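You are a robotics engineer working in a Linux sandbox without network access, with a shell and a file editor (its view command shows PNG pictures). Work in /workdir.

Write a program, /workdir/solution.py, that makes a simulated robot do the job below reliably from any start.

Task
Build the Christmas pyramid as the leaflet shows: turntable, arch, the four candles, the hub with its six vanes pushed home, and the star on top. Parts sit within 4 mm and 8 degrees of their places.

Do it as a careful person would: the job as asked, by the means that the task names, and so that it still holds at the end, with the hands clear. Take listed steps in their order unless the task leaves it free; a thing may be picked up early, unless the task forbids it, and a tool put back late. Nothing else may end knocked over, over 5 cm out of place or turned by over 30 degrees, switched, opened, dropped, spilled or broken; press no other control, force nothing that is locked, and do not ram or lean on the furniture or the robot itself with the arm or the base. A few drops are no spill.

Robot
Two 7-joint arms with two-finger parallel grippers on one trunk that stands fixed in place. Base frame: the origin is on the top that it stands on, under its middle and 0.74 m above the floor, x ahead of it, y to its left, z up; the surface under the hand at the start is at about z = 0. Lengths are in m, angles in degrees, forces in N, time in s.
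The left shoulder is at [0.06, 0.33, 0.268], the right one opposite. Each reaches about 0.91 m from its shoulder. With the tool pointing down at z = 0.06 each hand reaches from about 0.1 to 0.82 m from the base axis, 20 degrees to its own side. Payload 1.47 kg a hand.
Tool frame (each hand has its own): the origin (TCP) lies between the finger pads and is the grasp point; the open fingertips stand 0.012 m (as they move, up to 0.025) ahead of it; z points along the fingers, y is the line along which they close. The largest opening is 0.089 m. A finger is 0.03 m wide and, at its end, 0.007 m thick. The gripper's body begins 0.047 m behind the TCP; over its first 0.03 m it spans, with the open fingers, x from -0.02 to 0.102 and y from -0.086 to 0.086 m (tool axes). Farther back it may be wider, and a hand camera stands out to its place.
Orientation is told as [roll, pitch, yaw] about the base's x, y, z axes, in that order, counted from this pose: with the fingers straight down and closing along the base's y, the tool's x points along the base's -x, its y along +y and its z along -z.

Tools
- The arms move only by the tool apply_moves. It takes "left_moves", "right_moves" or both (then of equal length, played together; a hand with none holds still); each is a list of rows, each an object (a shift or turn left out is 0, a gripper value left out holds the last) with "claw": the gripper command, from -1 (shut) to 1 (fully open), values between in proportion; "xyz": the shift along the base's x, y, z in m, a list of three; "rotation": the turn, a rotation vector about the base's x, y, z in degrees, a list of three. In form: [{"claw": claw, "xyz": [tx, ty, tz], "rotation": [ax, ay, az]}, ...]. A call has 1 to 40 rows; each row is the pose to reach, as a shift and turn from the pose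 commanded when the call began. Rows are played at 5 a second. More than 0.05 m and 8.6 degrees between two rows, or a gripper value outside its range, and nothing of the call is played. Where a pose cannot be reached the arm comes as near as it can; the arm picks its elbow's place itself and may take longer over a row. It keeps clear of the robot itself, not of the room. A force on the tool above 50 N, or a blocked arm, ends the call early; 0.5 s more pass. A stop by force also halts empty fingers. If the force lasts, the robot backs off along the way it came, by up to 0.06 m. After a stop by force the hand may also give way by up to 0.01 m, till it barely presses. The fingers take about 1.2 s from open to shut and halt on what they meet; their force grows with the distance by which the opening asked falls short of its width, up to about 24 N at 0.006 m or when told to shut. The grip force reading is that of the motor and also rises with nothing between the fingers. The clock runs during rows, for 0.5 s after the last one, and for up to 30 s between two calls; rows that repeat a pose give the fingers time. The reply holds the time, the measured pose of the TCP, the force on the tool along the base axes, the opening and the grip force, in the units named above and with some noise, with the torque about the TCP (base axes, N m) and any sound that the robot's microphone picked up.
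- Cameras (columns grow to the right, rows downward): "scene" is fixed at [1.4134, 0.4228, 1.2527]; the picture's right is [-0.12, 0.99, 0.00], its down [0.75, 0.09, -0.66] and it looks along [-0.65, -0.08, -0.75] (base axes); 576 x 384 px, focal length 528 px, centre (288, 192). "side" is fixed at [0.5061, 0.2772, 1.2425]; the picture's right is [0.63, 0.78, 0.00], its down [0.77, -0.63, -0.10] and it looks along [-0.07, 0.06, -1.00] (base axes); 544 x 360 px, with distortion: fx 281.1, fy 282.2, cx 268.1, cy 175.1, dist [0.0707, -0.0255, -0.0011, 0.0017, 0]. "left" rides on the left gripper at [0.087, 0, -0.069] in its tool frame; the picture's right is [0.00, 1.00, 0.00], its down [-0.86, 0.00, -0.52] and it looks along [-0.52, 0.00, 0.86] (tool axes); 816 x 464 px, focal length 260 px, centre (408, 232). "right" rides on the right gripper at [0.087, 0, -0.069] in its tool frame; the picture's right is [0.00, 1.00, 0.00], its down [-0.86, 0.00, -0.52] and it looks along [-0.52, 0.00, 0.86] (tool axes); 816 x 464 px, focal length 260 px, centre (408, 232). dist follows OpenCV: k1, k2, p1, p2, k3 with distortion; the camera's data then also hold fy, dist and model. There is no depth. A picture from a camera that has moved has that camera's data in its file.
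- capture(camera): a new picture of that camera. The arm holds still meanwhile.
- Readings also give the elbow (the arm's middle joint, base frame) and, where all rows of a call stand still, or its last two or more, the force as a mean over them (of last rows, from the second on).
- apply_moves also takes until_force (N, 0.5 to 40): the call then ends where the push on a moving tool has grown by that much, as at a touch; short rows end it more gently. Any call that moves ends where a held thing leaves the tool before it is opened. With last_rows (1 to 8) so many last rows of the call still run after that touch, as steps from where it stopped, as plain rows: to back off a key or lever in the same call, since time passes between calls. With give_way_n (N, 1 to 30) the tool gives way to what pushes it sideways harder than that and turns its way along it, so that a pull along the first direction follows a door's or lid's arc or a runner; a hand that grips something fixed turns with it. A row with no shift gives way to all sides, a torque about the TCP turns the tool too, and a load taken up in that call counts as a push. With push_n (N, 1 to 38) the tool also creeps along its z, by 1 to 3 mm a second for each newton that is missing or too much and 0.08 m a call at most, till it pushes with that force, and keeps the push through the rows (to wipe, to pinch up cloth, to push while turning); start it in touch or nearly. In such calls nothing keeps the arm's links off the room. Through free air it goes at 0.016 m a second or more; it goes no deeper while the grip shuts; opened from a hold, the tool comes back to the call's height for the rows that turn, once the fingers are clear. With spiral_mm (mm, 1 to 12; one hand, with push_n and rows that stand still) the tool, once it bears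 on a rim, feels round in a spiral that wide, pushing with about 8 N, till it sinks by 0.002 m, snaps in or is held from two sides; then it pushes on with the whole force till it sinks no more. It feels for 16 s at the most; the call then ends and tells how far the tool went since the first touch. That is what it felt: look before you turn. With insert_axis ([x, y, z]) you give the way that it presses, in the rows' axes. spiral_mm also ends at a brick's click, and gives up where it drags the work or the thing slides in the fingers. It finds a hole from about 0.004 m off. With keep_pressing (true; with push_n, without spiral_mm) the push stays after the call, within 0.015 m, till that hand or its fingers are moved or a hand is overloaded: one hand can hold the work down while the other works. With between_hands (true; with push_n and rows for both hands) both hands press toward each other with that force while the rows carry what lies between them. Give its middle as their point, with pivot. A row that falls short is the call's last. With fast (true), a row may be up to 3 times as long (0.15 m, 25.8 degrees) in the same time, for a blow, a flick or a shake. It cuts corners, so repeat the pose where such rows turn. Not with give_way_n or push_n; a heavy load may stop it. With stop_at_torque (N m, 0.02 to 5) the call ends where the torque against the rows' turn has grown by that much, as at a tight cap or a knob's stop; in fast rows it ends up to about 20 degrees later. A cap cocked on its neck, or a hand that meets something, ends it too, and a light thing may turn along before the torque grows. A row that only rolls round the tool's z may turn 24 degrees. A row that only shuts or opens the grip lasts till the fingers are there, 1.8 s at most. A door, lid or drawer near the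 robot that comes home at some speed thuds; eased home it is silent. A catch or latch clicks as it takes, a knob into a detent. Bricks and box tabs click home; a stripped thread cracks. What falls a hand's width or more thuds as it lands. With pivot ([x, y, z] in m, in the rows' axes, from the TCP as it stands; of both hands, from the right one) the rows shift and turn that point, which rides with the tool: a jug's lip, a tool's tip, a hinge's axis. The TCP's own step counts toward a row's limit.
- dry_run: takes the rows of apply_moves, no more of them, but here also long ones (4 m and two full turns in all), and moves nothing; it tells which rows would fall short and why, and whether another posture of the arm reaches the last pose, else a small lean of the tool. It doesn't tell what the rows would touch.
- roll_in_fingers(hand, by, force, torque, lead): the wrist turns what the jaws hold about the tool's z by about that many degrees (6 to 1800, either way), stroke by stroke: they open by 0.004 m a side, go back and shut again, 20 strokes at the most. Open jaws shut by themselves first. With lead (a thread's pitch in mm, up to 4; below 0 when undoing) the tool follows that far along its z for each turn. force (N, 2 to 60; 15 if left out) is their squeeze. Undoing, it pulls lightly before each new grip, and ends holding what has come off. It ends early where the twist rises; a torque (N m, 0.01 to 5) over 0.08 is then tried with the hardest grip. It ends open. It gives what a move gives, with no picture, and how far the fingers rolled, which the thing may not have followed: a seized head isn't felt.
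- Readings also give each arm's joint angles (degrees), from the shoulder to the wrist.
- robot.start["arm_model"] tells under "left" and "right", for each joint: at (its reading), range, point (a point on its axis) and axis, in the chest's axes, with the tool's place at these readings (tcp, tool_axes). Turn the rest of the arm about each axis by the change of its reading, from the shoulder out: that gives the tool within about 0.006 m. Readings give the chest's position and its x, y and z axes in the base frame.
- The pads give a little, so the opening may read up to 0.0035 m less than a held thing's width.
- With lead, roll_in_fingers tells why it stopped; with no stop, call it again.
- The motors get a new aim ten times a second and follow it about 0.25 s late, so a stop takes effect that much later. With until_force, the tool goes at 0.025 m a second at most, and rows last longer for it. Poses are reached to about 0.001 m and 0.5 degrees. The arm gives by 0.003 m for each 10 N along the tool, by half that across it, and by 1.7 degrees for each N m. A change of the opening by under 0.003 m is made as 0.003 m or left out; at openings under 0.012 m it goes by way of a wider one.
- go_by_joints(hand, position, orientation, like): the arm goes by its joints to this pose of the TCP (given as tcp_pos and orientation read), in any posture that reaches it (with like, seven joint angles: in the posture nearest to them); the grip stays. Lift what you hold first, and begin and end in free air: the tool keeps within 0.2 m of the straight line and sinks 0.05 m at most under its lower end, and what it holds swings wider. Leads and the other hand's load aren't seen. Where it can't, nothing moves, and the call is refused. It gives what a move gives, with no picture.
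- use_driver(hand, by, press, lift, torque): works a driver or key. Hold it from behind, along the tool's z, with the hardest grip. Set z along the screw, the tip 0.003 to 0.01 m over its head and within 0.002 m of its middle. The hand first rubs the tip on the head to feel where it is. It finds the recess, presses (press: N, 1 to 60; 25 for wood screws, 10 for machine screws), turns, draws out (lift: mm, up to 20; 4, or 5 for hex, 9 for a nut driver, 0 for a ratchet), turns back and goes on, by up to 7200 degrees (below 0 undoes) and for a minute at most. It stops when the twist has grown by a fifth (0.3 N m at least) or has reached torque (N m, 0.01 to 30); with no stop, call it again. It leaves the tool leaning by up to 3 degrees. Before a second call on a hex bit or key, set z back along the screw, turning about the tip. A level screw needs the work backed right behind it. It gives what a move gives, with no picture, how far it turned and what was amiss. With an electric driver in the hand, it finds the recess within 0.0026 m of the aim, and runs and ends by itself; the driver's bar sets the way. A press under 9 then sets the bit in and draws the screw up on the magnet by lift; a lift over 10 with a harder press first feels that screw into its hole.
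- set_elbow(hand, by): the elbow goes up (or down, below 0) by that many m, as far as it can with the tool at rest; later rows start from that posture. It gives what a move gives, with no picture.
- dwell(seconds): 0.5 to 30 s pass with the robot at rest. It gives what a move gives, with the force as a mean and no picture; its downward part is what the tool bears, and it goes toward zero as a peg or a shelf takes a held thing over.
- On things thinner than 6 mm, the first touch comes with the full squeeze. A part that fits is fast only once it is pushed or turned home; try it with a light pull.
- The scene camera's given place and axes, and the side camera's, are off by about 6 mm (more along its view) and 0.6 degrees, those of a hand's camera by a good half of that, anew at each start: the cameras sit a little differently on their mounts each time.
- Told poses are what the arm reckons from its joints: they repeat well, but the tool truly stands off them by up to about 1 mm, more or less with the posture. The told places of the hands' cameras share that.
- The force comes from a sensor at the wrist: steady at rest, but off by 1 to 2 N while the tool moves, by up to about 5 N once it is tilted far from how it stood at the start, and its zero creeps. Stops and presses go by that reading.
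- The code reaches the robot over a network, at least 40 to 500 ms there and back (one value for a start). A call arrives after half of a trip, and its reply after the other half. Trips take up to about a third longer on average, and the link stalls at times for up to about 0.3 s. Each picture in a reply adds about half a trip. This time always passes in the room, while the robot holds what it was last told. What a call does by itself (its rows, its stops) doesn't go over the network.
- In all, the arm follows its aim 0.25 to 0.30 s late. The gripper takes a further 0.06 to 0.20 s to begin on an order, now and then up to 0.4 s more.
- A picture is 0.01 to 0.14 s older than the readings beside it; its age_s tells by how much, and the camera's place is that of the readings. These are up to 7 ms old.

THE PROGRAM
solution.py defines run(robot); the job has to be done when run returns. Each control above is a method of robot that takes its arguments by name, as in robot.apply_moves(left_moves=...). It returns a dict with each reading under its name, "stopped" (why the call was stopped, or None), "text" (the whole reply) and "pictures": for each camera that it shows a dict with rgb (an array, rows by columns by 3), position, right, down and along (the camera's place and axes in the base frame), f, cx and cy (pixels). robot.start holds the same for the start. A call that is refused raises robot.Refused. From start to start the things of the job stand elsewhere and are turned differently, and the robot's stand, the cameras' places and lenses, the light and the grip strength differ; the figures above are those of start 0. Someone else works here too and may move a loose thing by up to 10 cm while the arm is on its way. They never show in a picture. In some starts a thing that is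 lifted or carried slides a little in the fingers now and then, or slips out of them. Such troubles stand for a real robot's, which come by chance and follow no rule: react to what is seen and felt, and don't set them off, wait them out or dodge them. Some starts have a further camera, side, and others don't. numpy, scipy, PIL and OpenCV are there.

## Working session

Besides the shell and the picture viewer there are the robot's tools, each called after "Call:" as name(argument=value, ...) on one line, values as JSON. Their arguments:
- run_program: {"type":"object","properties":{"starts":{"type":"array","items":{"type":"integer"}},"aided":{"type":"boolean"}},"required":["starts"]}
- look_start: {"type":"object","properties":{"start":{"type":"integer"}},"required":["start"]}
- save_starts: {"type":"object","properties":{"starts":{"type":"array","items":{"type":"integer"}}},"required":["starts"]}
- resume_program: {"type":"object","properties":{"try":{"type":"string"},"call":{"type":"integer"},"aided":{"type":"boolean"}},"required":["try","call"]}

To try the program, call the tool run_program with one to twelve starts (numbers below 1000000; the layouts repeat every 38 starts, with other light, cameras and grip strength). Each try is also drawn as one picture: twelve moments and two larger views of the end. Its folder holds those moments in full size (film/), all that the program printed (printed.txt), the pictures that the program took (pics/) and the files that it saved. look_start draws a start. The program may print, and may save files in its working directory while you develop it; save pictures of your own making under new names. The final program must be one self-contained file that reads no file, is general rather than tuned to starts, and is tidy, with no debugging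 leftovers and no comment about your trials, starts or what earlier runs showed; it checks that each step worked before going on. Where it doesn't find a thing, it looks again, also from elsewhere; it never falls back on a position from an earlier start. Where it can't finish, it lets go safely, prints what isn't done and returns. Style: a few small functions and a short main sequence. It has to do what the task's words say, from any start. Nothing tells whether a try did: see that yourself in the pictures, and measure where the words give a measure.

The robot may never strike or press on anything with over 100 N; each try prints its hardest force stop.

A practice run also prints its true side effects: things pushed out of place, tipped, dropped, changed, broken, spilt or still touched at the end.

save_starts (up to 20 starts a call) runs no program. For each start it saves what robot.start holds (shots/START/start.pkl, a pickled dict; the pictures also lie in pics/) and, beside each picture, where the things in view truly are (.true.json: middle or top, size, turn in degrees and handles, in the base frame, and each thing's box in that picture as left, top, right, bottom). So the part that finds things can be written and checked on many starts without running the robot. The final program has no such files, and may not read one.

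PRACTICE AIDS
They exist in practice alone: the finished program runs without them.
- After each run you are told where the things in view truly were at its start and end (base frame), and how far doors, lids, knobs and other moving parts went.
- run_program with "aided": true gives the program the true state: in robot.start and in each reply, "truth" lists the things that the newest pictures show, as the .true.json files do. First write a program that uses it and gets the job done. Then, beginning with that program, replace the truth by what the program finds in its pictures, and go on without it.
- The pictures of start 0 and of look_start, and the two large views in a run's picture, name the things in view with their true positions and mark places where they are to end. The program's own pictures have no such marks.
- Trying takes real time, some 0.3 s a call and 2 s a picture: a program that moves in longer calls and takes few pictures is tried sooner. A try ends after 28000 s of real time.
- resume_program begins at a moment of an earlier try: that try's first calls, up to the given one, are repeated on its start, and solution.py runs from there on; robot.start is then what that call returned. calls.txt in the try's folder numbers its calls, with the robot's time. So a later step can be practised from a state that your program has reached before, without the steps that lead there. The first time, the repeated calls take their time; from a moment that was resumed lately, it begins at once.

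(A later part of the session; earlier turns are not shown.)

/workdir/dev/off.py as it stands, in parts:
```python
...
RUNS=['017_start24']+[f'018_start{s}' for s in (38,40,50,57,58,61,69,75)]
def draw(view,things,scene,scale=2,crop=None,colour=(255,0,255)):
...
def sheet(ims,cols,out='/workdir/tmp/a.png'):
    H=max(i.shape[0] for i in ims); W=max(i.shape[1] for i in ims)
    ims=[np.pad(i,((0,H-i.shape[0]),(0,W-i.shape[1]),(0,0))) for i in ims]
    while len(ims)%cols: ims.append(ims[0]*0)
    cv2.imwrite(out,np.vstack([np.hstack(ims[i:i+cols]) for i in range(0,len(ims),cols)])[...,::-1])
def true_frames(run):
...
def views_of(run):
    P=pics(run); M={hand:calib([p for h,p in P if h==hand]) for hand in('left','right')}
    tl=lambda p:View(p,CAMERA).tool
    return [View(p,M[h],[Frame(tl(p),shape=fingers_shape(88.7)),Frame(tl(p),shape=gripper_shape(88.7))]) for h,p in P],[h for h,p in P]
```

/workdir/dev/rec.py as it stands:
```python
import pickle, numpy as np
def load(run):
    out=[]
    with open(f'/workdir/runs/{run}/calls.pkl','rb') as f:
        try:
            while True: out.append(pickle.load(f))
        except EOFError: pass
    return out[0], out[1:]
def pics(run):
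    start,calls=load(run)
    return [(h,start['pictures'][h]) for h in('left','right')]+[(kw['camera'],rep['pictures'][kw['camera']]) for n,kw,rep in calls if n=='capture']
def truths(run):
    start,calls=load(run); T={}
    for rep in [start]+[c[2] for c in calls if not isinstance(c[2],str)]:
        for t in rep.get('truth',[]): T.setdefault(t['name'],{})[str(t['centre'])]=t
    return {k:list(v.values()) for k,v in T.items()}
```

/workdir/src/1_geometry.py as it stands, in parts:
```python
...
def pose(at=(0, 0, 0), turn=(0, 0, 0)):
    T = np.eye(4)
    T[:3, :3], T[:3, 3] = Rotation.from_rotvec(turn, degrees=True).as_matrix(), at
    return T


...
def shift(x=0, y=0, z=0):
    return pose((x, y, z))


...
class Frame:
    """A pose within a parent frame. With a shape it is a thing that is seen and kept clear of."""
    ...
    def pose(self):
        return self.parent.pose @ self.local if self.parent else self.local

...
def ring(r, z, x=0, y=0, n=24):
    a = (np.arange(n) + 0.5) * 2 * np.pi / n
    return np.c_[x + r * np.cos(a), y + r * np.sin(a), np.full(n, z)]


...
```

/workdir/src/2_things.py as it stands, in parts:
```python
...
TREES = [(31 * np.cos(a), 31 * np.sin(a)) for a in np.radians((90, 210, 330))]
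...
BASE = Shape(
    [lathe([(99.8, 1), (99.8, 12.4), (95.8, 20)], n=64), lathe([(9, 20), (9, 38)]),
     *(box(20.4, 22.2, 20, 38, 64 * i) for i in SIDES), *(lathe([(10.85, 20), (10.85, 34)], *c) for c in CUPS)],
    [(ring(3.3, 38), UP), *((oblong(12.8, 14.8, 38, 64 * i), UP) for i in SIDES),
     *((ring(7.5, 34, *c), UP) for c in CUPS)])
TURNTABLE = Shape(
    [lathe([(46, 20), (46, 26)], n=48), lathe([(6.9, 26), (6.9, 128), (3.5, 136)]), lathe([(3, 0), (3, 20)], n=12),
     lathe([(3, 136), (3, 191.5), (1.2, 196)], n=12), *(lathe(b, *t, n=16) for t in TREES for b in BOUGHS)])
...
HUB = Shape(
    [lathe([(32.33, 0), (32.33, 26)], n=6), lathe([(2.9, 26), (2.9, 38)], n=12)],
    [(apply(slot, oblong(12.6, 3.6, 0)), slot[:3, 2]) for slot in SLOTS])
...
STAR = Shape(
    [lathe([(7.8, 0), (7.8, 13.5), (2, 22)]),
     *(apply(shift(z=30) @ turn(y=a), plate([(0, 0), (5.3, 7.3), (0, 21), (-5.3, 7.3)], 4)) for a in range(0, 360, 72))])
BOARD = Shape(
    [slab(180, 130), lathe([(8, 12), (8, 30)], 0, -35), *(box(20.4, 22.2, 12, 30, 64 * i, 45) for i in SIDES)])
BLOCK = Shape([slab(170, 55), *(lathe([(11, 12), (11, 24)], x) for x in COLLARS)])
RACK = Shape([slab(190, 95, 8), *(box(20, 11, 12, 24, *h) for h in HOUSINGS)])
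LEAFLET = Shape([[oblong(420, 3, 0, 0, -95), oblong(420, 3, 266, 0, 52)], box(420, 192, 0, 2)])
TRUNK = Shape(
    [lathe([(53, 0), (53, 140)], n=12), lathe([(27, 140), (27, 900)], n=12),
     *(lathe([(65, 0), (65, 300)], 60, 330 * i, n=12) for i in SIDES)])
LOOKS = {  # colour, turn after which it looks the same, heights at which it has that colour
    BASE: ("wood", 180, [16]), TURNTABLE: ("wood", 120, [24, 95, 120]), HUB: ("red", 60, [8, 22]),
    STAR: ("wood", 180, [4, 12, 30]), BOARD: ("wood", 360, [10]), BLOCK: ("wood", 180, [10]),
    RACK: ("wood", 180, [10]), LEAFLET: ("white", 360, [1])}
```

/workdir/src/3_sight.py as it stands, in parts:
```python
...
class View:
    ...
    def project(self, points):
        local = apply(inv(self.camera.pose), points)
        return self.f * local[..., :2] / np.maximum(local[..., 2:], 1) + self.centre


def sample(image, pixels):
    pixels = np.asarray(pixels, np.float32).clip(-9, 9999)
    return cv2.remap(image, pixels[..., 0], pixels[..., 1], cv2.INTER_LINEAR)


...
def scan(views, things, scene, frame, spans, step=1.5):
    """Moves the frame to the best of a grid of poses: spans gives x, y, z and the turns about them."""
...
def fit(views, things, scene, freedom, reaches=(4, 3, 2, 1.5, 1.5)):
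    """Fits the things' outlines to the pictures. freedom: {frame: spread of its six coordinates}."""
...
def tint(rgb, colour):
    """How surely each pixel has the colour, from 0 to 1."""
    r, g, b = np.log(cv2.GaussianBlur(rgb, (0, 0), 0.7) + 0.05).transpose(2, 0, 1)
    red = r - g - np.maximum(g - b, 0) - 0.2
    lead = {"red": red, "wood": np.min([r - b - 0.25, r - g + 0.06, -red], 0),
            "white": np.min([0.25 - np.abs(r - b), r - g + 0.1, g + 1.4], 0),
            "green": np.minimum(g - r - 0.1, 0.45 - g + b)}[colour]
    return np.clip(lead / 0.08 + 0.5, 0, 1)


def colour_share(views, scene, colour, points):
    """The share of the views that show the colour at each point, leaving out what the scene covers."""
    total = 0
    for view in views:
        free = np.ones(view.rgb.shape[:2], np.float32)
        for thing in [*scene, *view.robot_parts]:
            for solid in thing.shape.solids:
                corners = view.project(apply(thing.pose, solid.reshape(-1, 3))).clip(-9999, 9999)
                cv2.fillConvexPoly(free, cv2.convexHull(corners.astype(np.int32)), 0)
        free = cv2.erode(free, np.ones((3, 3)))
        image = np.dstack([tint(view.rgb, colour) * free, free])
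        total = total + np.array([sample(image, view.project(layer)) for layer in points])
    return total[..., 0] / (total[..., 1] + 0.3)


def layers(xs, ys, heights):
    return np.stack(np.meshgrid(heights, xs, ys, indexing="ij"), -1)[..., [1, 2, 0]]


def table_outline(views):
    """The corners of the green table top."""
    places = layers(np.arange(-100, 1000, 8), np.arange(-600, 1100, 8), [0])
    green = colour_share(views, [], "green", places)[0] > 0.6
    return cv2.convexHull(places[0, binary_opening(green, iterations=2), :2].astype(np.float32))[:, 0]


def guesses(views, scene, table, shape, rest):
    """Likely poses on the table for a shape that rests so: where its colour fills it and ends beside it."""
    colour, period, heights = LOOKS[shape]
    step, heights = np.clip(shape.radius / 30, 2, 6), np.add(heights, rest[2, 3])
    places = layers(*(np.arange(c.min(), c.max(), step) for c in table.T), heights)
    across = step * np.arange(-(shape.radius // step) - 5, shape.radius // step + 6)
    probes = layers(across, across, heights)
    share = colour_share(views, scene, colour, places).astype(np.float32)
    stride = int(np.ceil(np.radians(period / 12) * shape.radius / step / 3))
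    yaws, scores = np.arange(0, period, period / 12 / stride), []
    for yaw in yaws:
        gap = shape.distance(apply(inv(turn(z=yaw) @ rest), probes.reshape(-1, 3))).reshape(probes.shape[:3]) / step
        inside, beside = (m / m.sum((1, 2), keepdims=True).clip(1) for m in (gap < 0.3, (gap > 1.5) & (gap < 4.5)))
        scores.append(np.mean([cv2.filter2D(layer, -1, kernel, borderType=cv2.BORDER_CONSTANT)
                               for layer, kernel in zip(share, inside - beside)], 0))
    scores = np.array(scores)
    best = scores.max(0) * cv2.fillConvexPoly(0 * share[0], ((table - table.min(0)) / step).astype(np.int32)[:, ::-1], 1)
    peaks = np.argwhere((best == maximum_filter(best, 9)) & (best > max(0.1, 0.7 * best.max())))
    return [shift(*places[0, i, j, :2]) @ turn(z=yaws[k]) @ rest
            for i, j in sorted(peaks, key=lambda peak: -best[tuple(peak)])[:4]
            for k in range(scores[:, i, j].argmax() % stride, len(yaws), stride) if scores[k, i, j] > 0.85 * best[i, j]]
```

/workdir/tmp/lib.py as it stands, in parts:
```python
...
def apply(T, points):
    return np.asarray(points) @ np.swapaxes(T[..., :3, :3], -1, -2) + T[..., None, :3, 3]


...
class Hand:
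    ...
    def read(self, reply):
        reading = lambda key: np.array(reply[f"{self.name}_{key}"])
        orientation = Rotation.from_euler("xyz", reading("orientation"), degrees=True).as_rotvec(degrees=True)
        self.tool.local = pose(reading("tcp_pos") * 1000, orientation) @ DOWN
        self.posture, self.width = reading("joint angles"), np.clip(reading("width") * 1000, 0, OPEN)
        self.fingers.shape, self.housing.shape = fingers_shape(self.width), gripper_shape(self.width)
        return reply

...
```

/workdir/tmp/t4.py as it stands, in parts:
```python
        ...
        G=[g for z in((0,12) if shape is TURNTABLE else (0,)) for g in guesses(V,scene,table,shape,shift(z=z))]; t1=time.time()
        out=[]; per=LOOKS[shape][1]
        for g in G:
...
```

```bash
cd /workdir && python - <<'E'
p='src/3_sight.py'; s=open(p).read()
i=s.index('def colour_share('); j=s.index('def layers(')
s=s[:i]+'''def colour_share(views, scene, colour, places):
    """The share of the views that show the colour at each place, leaving out what the scene may hide."""
    total = 0
    for view in views:
        tops, tinted = np.full(view.rgb.shape[:2], -9, np.float32), tint(view.rgb, colour)
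        solids = [apply(thing.pose, solid.reshape(-1, 3)) for thing in scene + view.robot_parts for solid in thing.shape.solids]
        for corners in sorted(solids, key=lambda corners: corners[:, 2].max()):
            hull = cv2.convexHull(view.project(corners).clip(-9999, 9999).astype(np.int32))
            cv2.fillConvexPoly(tops, hull, corners[:, 2].max())
        tops = cv2.dilate(tops, np.ones((3, 3)))
        total = total + np.array([sample(np.dstack([tinted, 0 * tinted + 1]) * (tops < layer[0, 0, 2] - 1)[..., None],
                                         view.project(layer)) for layer in places])
    return total[..., 0] / (total[..., 1] + 0.7)


'''+s[j:]
s=s.replace('''    places = layers(*(np.arange(c.min(), c.max(), step) for c in table.T), heights)
''','''    places = layers(*(np.arange(c.min() - shape.radius, c.max() + shape.radius, step) for c in table.T), heights)
    corners, area = ((table - places[0, 0, 0, :2]) / step).astype(np.int32)[:, ::-1], np.zeros(places.shape[1:3])
    cv2.polylines(cv2.fillConvexPoly(area, corners, 1), [corners], True, 1, int(shape.radius ** 2 / 250 / step) + 1)
''')
s=s.replace("best = scores.max(0) * cv2.fillConvexPoly(0 * share[0], ((table - table.min(0)) / step).astype(np.int32)[:, ::-1], 1)","best = scores.max(0) * area")
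s=s.replace('"green", places)[0] > 0.6','"green", places)[0] > 0.5')
s=s.replace('''    colour, period, heights = LOOKS[shape]
    step, heights = np.clip(shape.radius / 30, 2, 6), np.add(heights, rest[2, 3])
''','''    period, colours = LOOKS[shape]
    step, heights = np.clip(shape.radius / 30, 2, 6), np.add(list(colours), rest[2, 3])
''')
s=s.replace("share = colour_share(views, scene, colour, places).astype(np.float32)","share = np.float32([colour_share(views, scene, colour, [layer])[0] for colour, layer in zip(colours.values(), places)])")
open(p,'w').write(s)
p='src/2_things.py'; s=open(p).read()
s=s[:s.index('LOOKS')]+'''LOOKS = {  # the turn after which it looks the same, and its colour at some heights
    BASE: (180, {16: "wood"}), TURNTABLE: (120, {24: "wood", 40: "green", 110: "wood"}), HUB: (60, {8: "red", 22: "red"}),
    STAR: (180, {4: "wood", 12: "wood", 30: "wood"}), BOARD: (360, {10: "wood"}), BLOCK: (180, {10: "wood"}),
    RACK: (180, {10: "wood"}), LEAFLET: (360, {1: "white"})}


'''
open(p,'w').write(s)
E
sed -i 's/per=LOOKS\[shape\]\[1\]/per=LOOKS[shape][0]/' tmp/t4.py
cat src/[1-4]*.py > tmp/lib.py
export OMP_NUM_THREADS=1 OPENBLAS_NUM_THREADS=1; (python tmp/t4.py 0 4 > tmp/o1.txt 2>&1 &  python tmp/t4.py 4 9 > tmp/o2.txt 2>&1; wait); cat tmp/o1.txt tmp/o2.txt | grep -E "turnt|leaf|star0|Err|line"
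```

```text
  leaflet0             err [-0.36  1.3   0.11] 0.9 sup 0.73 n=6 0.61(3) 0.36(3) 0.18(367) 0.5+0.3s
  pyramid turntable0   err [ 1.95 -0.4  -0.05] 0.5 sup 0.51 n=15 0.43(1) 0.43(1) 0.09(64) 2.6+0.5s
  pyramid star0        err [ 1.63 -0.47  0.  ] 4.2 sup 0.40 n=6 0.29(1) 0.27(2) 1.4+0.2s
  leaflet0             err [0.76 0.12 0.11] 0.1 sup 0.77 n=6 0.61(2) 0.34(2) 0.25(303) 0.5+0.4s
  pyramid turntable0   err [-0.28  0.54 -0.01] 0.6 sup 0.67 n=53 0.51(1) 0.49(2) 0.14(137) 2.6+1.7s
  pyramid star0        err [ 0.26  0.26 -0.  ] 1.3 sup 0.51 n=4 0.38(1) 0.33(1) 1.4+0.1s
  leaflet0             err [-0.88  0.98  0.1 ] 0.5 sup 0.63 n=8 0.49(2) 0.29(4) 0.22(350) 0.6+0.6s
  pyramid turntable0   err [ 0.8   1.06 -0.22] 1.0 sup 0.56 n=35 0.48(2) 0.47(2) 0.11(441) 2.5+1.1s
  pyramid star0        err [ 2.58 -0.36 -0.01] -5.6 sup 0.37 n=12 0.31(1) 0.26(2) 1.4+0.3s
  leaflet0             err [0.64 0.18 0.46] 0.0 sup 0.76 n=8 0.61(1) 0.45(1) 0.26(49) 0.5+0.6s
  pyramid turntable0   err [-114.41  -41.02    0.  ] 23.2 sup 0.13 n=37 0.13(122) 0.11(114) 0.13(122) 2.6+1.2s
  pyramid star0        err [-0.06  1.2  -0.02] -0.1 sup 0.50 n=3 0.38(1) 0.34(2) 1.7+0.1s
  leaflet0             err [0.16 1.2  0.01] -0.0 sup 0.80 n=8 0.65(1) 0.45(1) 0.36(76) 0.5+0.5s
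  pyramid turntable0   err [ 46.24  38.73 -14.01] -34.5 sup 0.12 n=42 0.11(62) 0.11(85) 0.11(62) 2.6+1.2s
  pyramid star0        err [-0.25 -0.   -0.01] -0.5 sup 0.47 n=3 0.37(1) 0.34(1) 1.6+0.1s
  leaflet0             err [-0.43 -1.03  0.41] -0.5 sup 0.75 n=6 0.58(0) 0.35(0) 0.22(1141) 0.5+0.4s
  pyramid turntable0   err [ 0.13 -0.69 -0.05] 0.2 sup 0.69 n=17 0.52(2) 0.46(2) 0.09(149) 2.6+0.5s
  pyramid star0        err [ 0.53  0.04 -0.  ] -0.0 sup 0.50 n=4 0.34(1) 0.34(0) 1.7+0.1s
  leaflet0             err [-53.91 -56.47   0.37] 0.3 sup 0.45 n=8 0.38(77) 0.35(22) 0.38(77) 0.5+0.7s
  pyramid turntable0   err [0.28 0.19 0.  ] 0.2 sup 0.67 n=25 0.51(1) 0.50(1) 0.08(171) 2.6+0.8s
  pyramid star0        err [-1.13 -0.27  0.05] 1.3 sup 0.51 n=10 0.40(1) 0.39(1) 1.5+0.3s
  leaflet0             err [ 0.14 -1.95  0.49] -0.1 sup 0.77 n=4 0.57(1) 0.34(3) 0.18(1087) 0.5+0.3s
  pyramid turntable0   err [ 2.76 -0.76  0.05] -0.7 sup 0.61 n=54 0.49(3) 0.47(4) 0.15(148) 2.6+1.9s
  pyramid star0        err [-0.06 -2.06  0.02] 2.3 sup 0.41 n=6 0.32(1) 0.29(3) 1.6+0.2s
  leaflet0             err [1.23 1.55 0.28] 0.1 sup 0.70 n=6 0.57(4) 0.40(1) 0.14(297) 0.5+0.4s
  pyramid turntable0   err [ -6.98  -3.3  -11.97] 0.4 sup 0.39 n=66 0.33(7) 0.32(7) 0.13(97) 2.4+2.0s
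  pyramid star0        err [ 0.12  0.87 -0.01] -0.0 sup 0.46 n=5 0.37(0) 0.33(0) 1.3+0.2s
```

```bash
cd /workdir && cat > tmp/t5.py <<'E'
import sys; sys.path.insert(0,'/workdir/dev')
from off import *
ims=[]
for run in ('018_start50','018_start57','018_start75'):
    V,H=views_of(run); T=true_frames(run); c=T['pyramid turntable0'].pose[:3,3]
    ax=np.arange(-120,121,2.); sc=[Frame(shape=TRUNK),T['parts board0'],T['pyramid arch0'],T['pyramid base0']]
    for col,z in(('wood',24),('green',40),('green',55),('wood',110)):
        s=colour_share(V,sc,col,layers(ax+c[0],ax+c[1],[c[2]+z]))[0]
        ims.append(cv2.resize(cv2.cvtColor((s*255).astype(np.uint8),cv2.COLOR_GRAY2RGB),None,fx=2,fy=2))
    for k in(4,8):
        q=V[k].project(c[None]+(0,0,60))[0]; ims.append(draw(V[k],[],[],2,(q[0]-60,q[1]-60,q[0]+61,q[1]+61)))
sheet(ims,6)
V,H=views_of('018_start61'); T=true_frames('018_start61')
f=Frame(shift(-54,-56.5)@T['leaflet0'].pose,shape=LEAFLET)
sheet([cv2.resize(draw(V[k],[f],V[k].robot_parts,1),None,fx=.66,fy=.66) for k in(0,2,3,5,6,8)],3,'/workdir/tmp/b.png')
E
python tmp/t5.py
```

```text
(no output)
```

View /workdir/tmp/a.png

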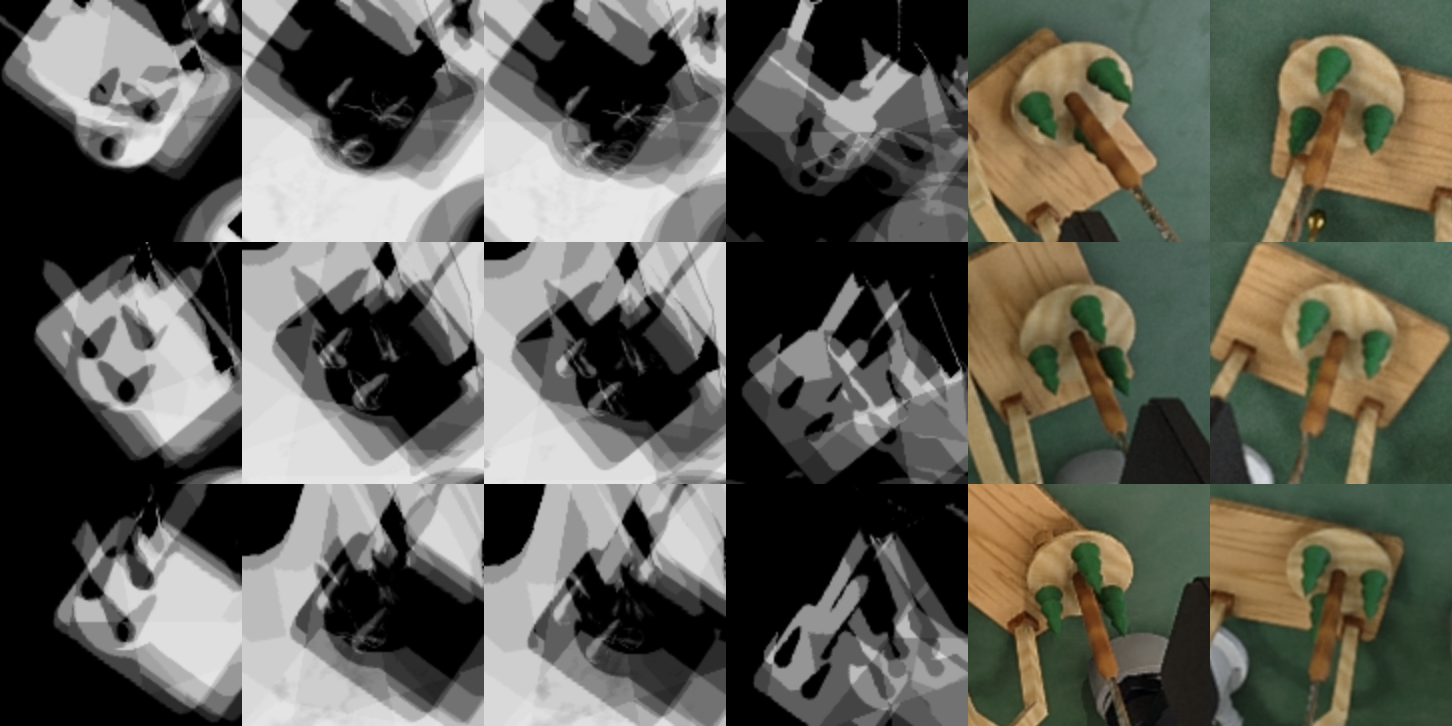

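View /workdir/tmp/b.png

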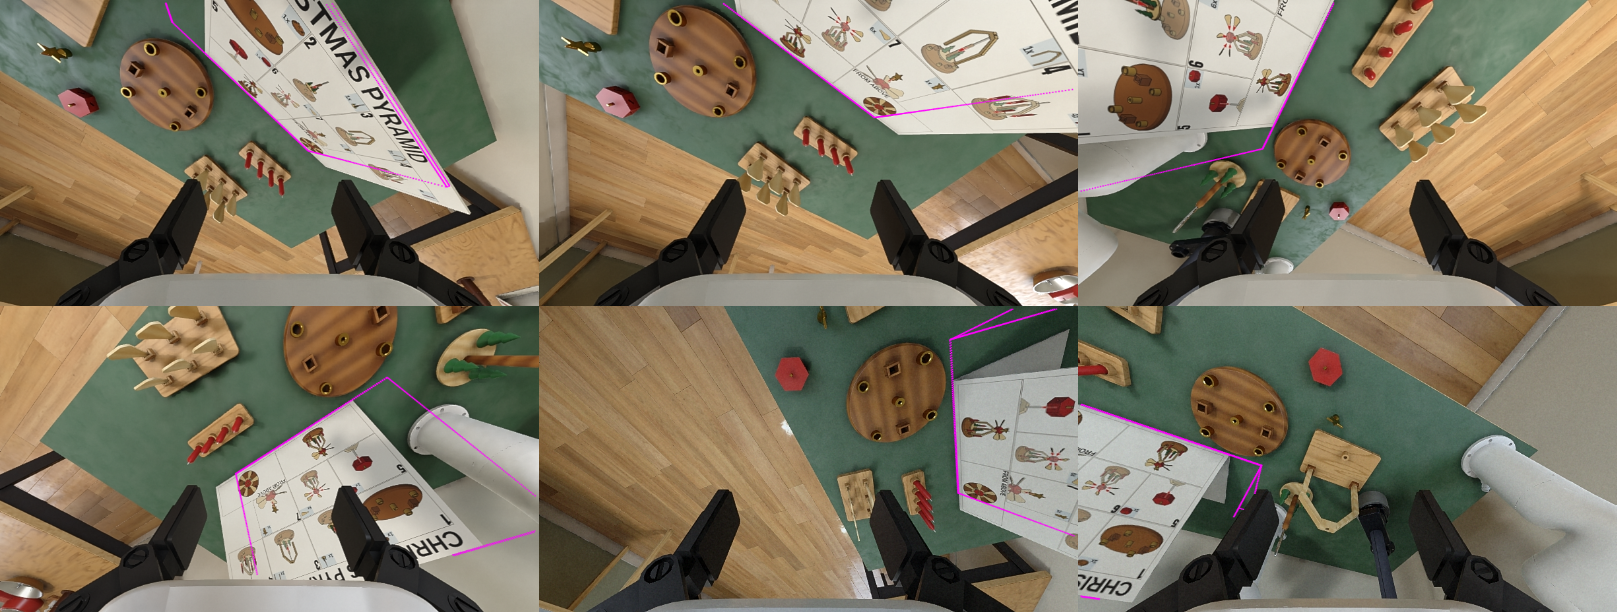

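```bash
cd /workdir && cat > tmp/t6.py <<'E'
import sys; sys.path.insert(0,'/workdir/dev')
from off import *
for run in RUNS:
    V,H=views_of(run); T=true_frames(run); tt=T['pyramid turntable0']; sc=[t for t in T.values() if t is not tt]
    for hand in('left','right'):
        A,B=[],[]
        for v,h in zip(V,H):
            if h!=hand: continue
            L=np.log(cv2.GaussianBlur(v.rgb,(0,0),.7)+.05)
            for out,P in((A,apply(tt.pose,[(*t,z) for t in TREES for z in(40,50)])),(B,apply(T['pyramid base0'].pose,ring(135,0)))):
                q=v.project(P); ok=((q>2)&(q<v.size-3)).all(1); c=sample(L,q[None])[0][ok]
                out+=[(x[1]-x[0],x[1]-x[2],x[1]) for x in c if x[1]-x[0]>.1]
        print(run,hand,'tree',np.percentile(A,[15,50],0).ravel() if A else None,'table',np.percentile(B,[50,95],0).ravel())
E
python tmp/t6.py
```

```text
017_start24 left tree [ 0.49  0.4  -1.31  0.54  0.43 -1.14] table [ 0.23  0.14 -0.86  0.31  0.21 -0.65]
017_start24 right tree [ 0.56  0.41 -0.98  0.56  0.41 -0.98] table [ 0.26  0.14 -0.82  0.32  0.2  -0.74]
018_start38 left tree [ 0.48  0.39 -1.1   0.55  0.43 -1.04] table [ 0.24  0.14 -0.8   0.3   0.18 -0.64]
018_start38 right tree [ 0.64  0.46 -0.86  0.66  0.48 -0.79] table [ 0.23  0.17 -0.73  0.28  0.21 -0.62]
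018_start40 left tree [ 0.47  0.46 -1.62  0.53  0.53 -1.48] table [ 0.24  0.15 -0.77  0.31  0.19 -0.64]
018_start40 right tree [ 0.57  0.38 -1.21  0.62  0.48 -1.17] table [ 0.26  0.16 -0.79  0.32  0.2  -0.68]
018_start50 left tree [ 0.52  0.46 -1.25  0.59  0.49 -1.03] table [ 0.21  0.14 -0.78  0.28  0.18 -0.64]
018_start50 right tree [ 0.61  0.48 -1.1   0.68  0.5  -0.96] table [ 0.23  0.16 -0.83  0.29  0.2  -0.71]
018_start57 left tree [ 0.19  0.24 -1.59  0.55  0.47 -1.29] table [ 0.24  0.13 -0.88  0.3   0.17 -0.7 ]
018_start57 right tree [ 0.64  0.43 -0.8   0.66  0.45 -0.77] table [ 0.24  0.15 -0.74  0.31  0.2  -0.62]
018_start58 left tree [ 0.44  0.39 -1.28  0.49  0.41 -1.19] table [ 0.21  0.14 -0.88  0.29  0.19 -0.67]
018_start58 right tree [ 0.49  0.44 -1.02  0.52  0.44 -1.01] table [ 0.22  0.15 -0.9   0.29  0.2  -0.76]
018_start61 left tree [ 0.47  0.45 -1.15  0.54  0.49 -1.03] table [ 0.2   0.17 -0.78  0.27  0.23 -0.66]
018_start61 right tree [ 0.55  0.38 -0.97  0.55  0.38 -0.97] table [ 0.26  0.16 -0.88  0.33  0.21 -0.8 ]
018_start69 left tree [ 0.44  0.49 -1.72  0.52  0.55 -1.36] table [ 0.22  0.17 -0.88  0.29  0.24 -0.75]
018_start69 right tree [ 0.57  0.5  -1.16  0.65  0.52 -1.06] table [ 0.22  0.17 -0.85  0.31  0.22 -0.77]
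018_start75 left tree [ 0.45  0.5  -1.24  0.48  0.52 -0.99] table [ 0.16  0.18 -0.77  0.23  0.23 -0.64]
018_start75 right tree [ 0.26  0.49 -1.14  0.64  0.49 -1.  ] table [ 0.24  0.17 -0.8   0.3   0.22 -0.69]
```

```bash
cd /workdir && python - <<'E'
p='src/3_sight.py'; s=open(p).read()
s=s.replace('''"green": np.minimum(g - r - 0.1, 0.45 - g + b)}''','''"green": np.minimum(g - r - 0.08, g - b), "fir": np.minimum(g - r - 0.2, g - (r + b) / 2 - 0.35)}''')
open(p,'w').write(s)
p='src/2_things.py'; s=open(p).read()
s=s.replace('{24: "wood", 40: "green", 110: "wood"}','{24: "wood", 36: "fir", 52: "fir"}')
open(p,'w').write(s)
p='tmp/t4.py'; s=open(p).read()
s=s.replace("        fit(V,","        scan(V,group,scene+group,f,(shape.radius/2,0,0,0,0,0))\n        fit(V,")
open(p,'w').write(s)
E
cat src/[1-4]*.py > tmp/lib.py
export OMP_NUM_THREADS=1 OPENBLAS_NUM_THREADS=1; (python tmp/t4.py 0 4 > tmp/o1.txt 2>&1 &  python tmp/t4.py 4 9 > tmp/o2.txt 2>&1; wait); cat tmp/o1.txt tmp/o2.txt | grep -E "turnt|leaf|Err|line"; cat tmp/o1.txt tmp/o2.txt | grep -o "err \[[^]]*\]" | tr -d 'er[]' | awk '{d=sqrt($1*$1+$2*$2); if(d>m)m=d} END{print m}'
```

```text
  leaflet0             err [-0.36  1.3   0.11] 0.9 sup 0.73 n=6 0.61(3) 0.36(3) 0.18(367) 0.5+0.3s
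  pyramid turntable0   err [ 1.33 -0.39  0.  ] 0.1 sup 0.50 n=6 0.44(2) 0.42(2) 2.6+0.3s
  leaflet0             err [0.75 0.12 0.11] 0.1 sup 0.77 n=6 0.61(2) 0.34(2) 0.25(303) 0.4+0.4s
  pyramid turntable0   err [-0.29  0.52 -0.  ] 0.7 sup 0.67 n=4 0.50(0) 0.47(1) 2.3+0.2s
  leaflet0             err [-0.85  0.95  0.08] 0.5 sup 0.63 n=8 0.49(2) 0.29(4) 0.22(350) 0.4+0.5s
  pyramid turntable0   err [ 0.81  1.05 -0.22] 1.1 sup 0.56 n=6 0.47(2) 0.47(2) 2.4+0.3s
  leaflet0             err [0.64 0.18 0.45] 0.0 sup 0.76 n=8 0.61(1) 0.45(1) 0.26(49) 0.5+0.6s
  pyramid turntable0   err [-0.41  0.08  0.1 ] 0.4 sup 0.68 n=8 0.53(1) 0.51(0) 0.16(29) 2.5+0.4s
  leaflet0             err [0.16 1.2  0.01] -0.0 sup 0.80 n=8 0.65(1) 0.45(1) 0.36(76) 0.5+0.5s
  pyramid turntable0   err [-0.18  0.47 -1.99] 0.4 sup 0.61 n=17 0.47(2) 0.44(1) 0.13(57) 2.6+0.5s
  leaflet0             err [-0.43 -1.03  0.41] -0.5 sup 0.75 n=6 0.58(0) 0.35(0) 0.22(1141) 0.4+0.4s
  pyramid turntable0   err [ 0.13 -0.69 -0.05] 0.2 sup 0.69 n=6 0.50(2) 0.45(1) 2.4+0.2s
  leaflet0             err [-0.36 -0.54  0.42] 0.3 sup 0.77 n=8 0.38(77) 0.35(22) 0.38(77) 0.4+0.6s
  pyramid turntable0   err [0.29 0.19 0.  ] 0.2 sup 0.67 n=6 0.52(1) 0.48(1) 0.31(15) 2.4+0.2s
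  leaflet0             err [ 0.14 -1.95  0.49] -0.1 sup 0.77 n=4 0.57(1) 0.34(3) 0.18(1087) 0.4+0.3s
  pyramid turntable0   err [ 2.77 -0.77  0.05] -0.7 sup 0.61 n=6 0.47(3) 0.46(3) 0.12(31) 2.5+0.3s
  leaflet0             err [1.21 1.51 0.28] 0.1 sup 0.70 n=6 0.57(4) 0.40(1) 0.20(1240) 0.4+0.4s
  pyramid turntable0   err [-0.24  0.18 -0.16] -1.7 sup 0.53 n=10 0.42(1) 0.40(1) 0.14(31) 2.3+0.3s
2.99827
```

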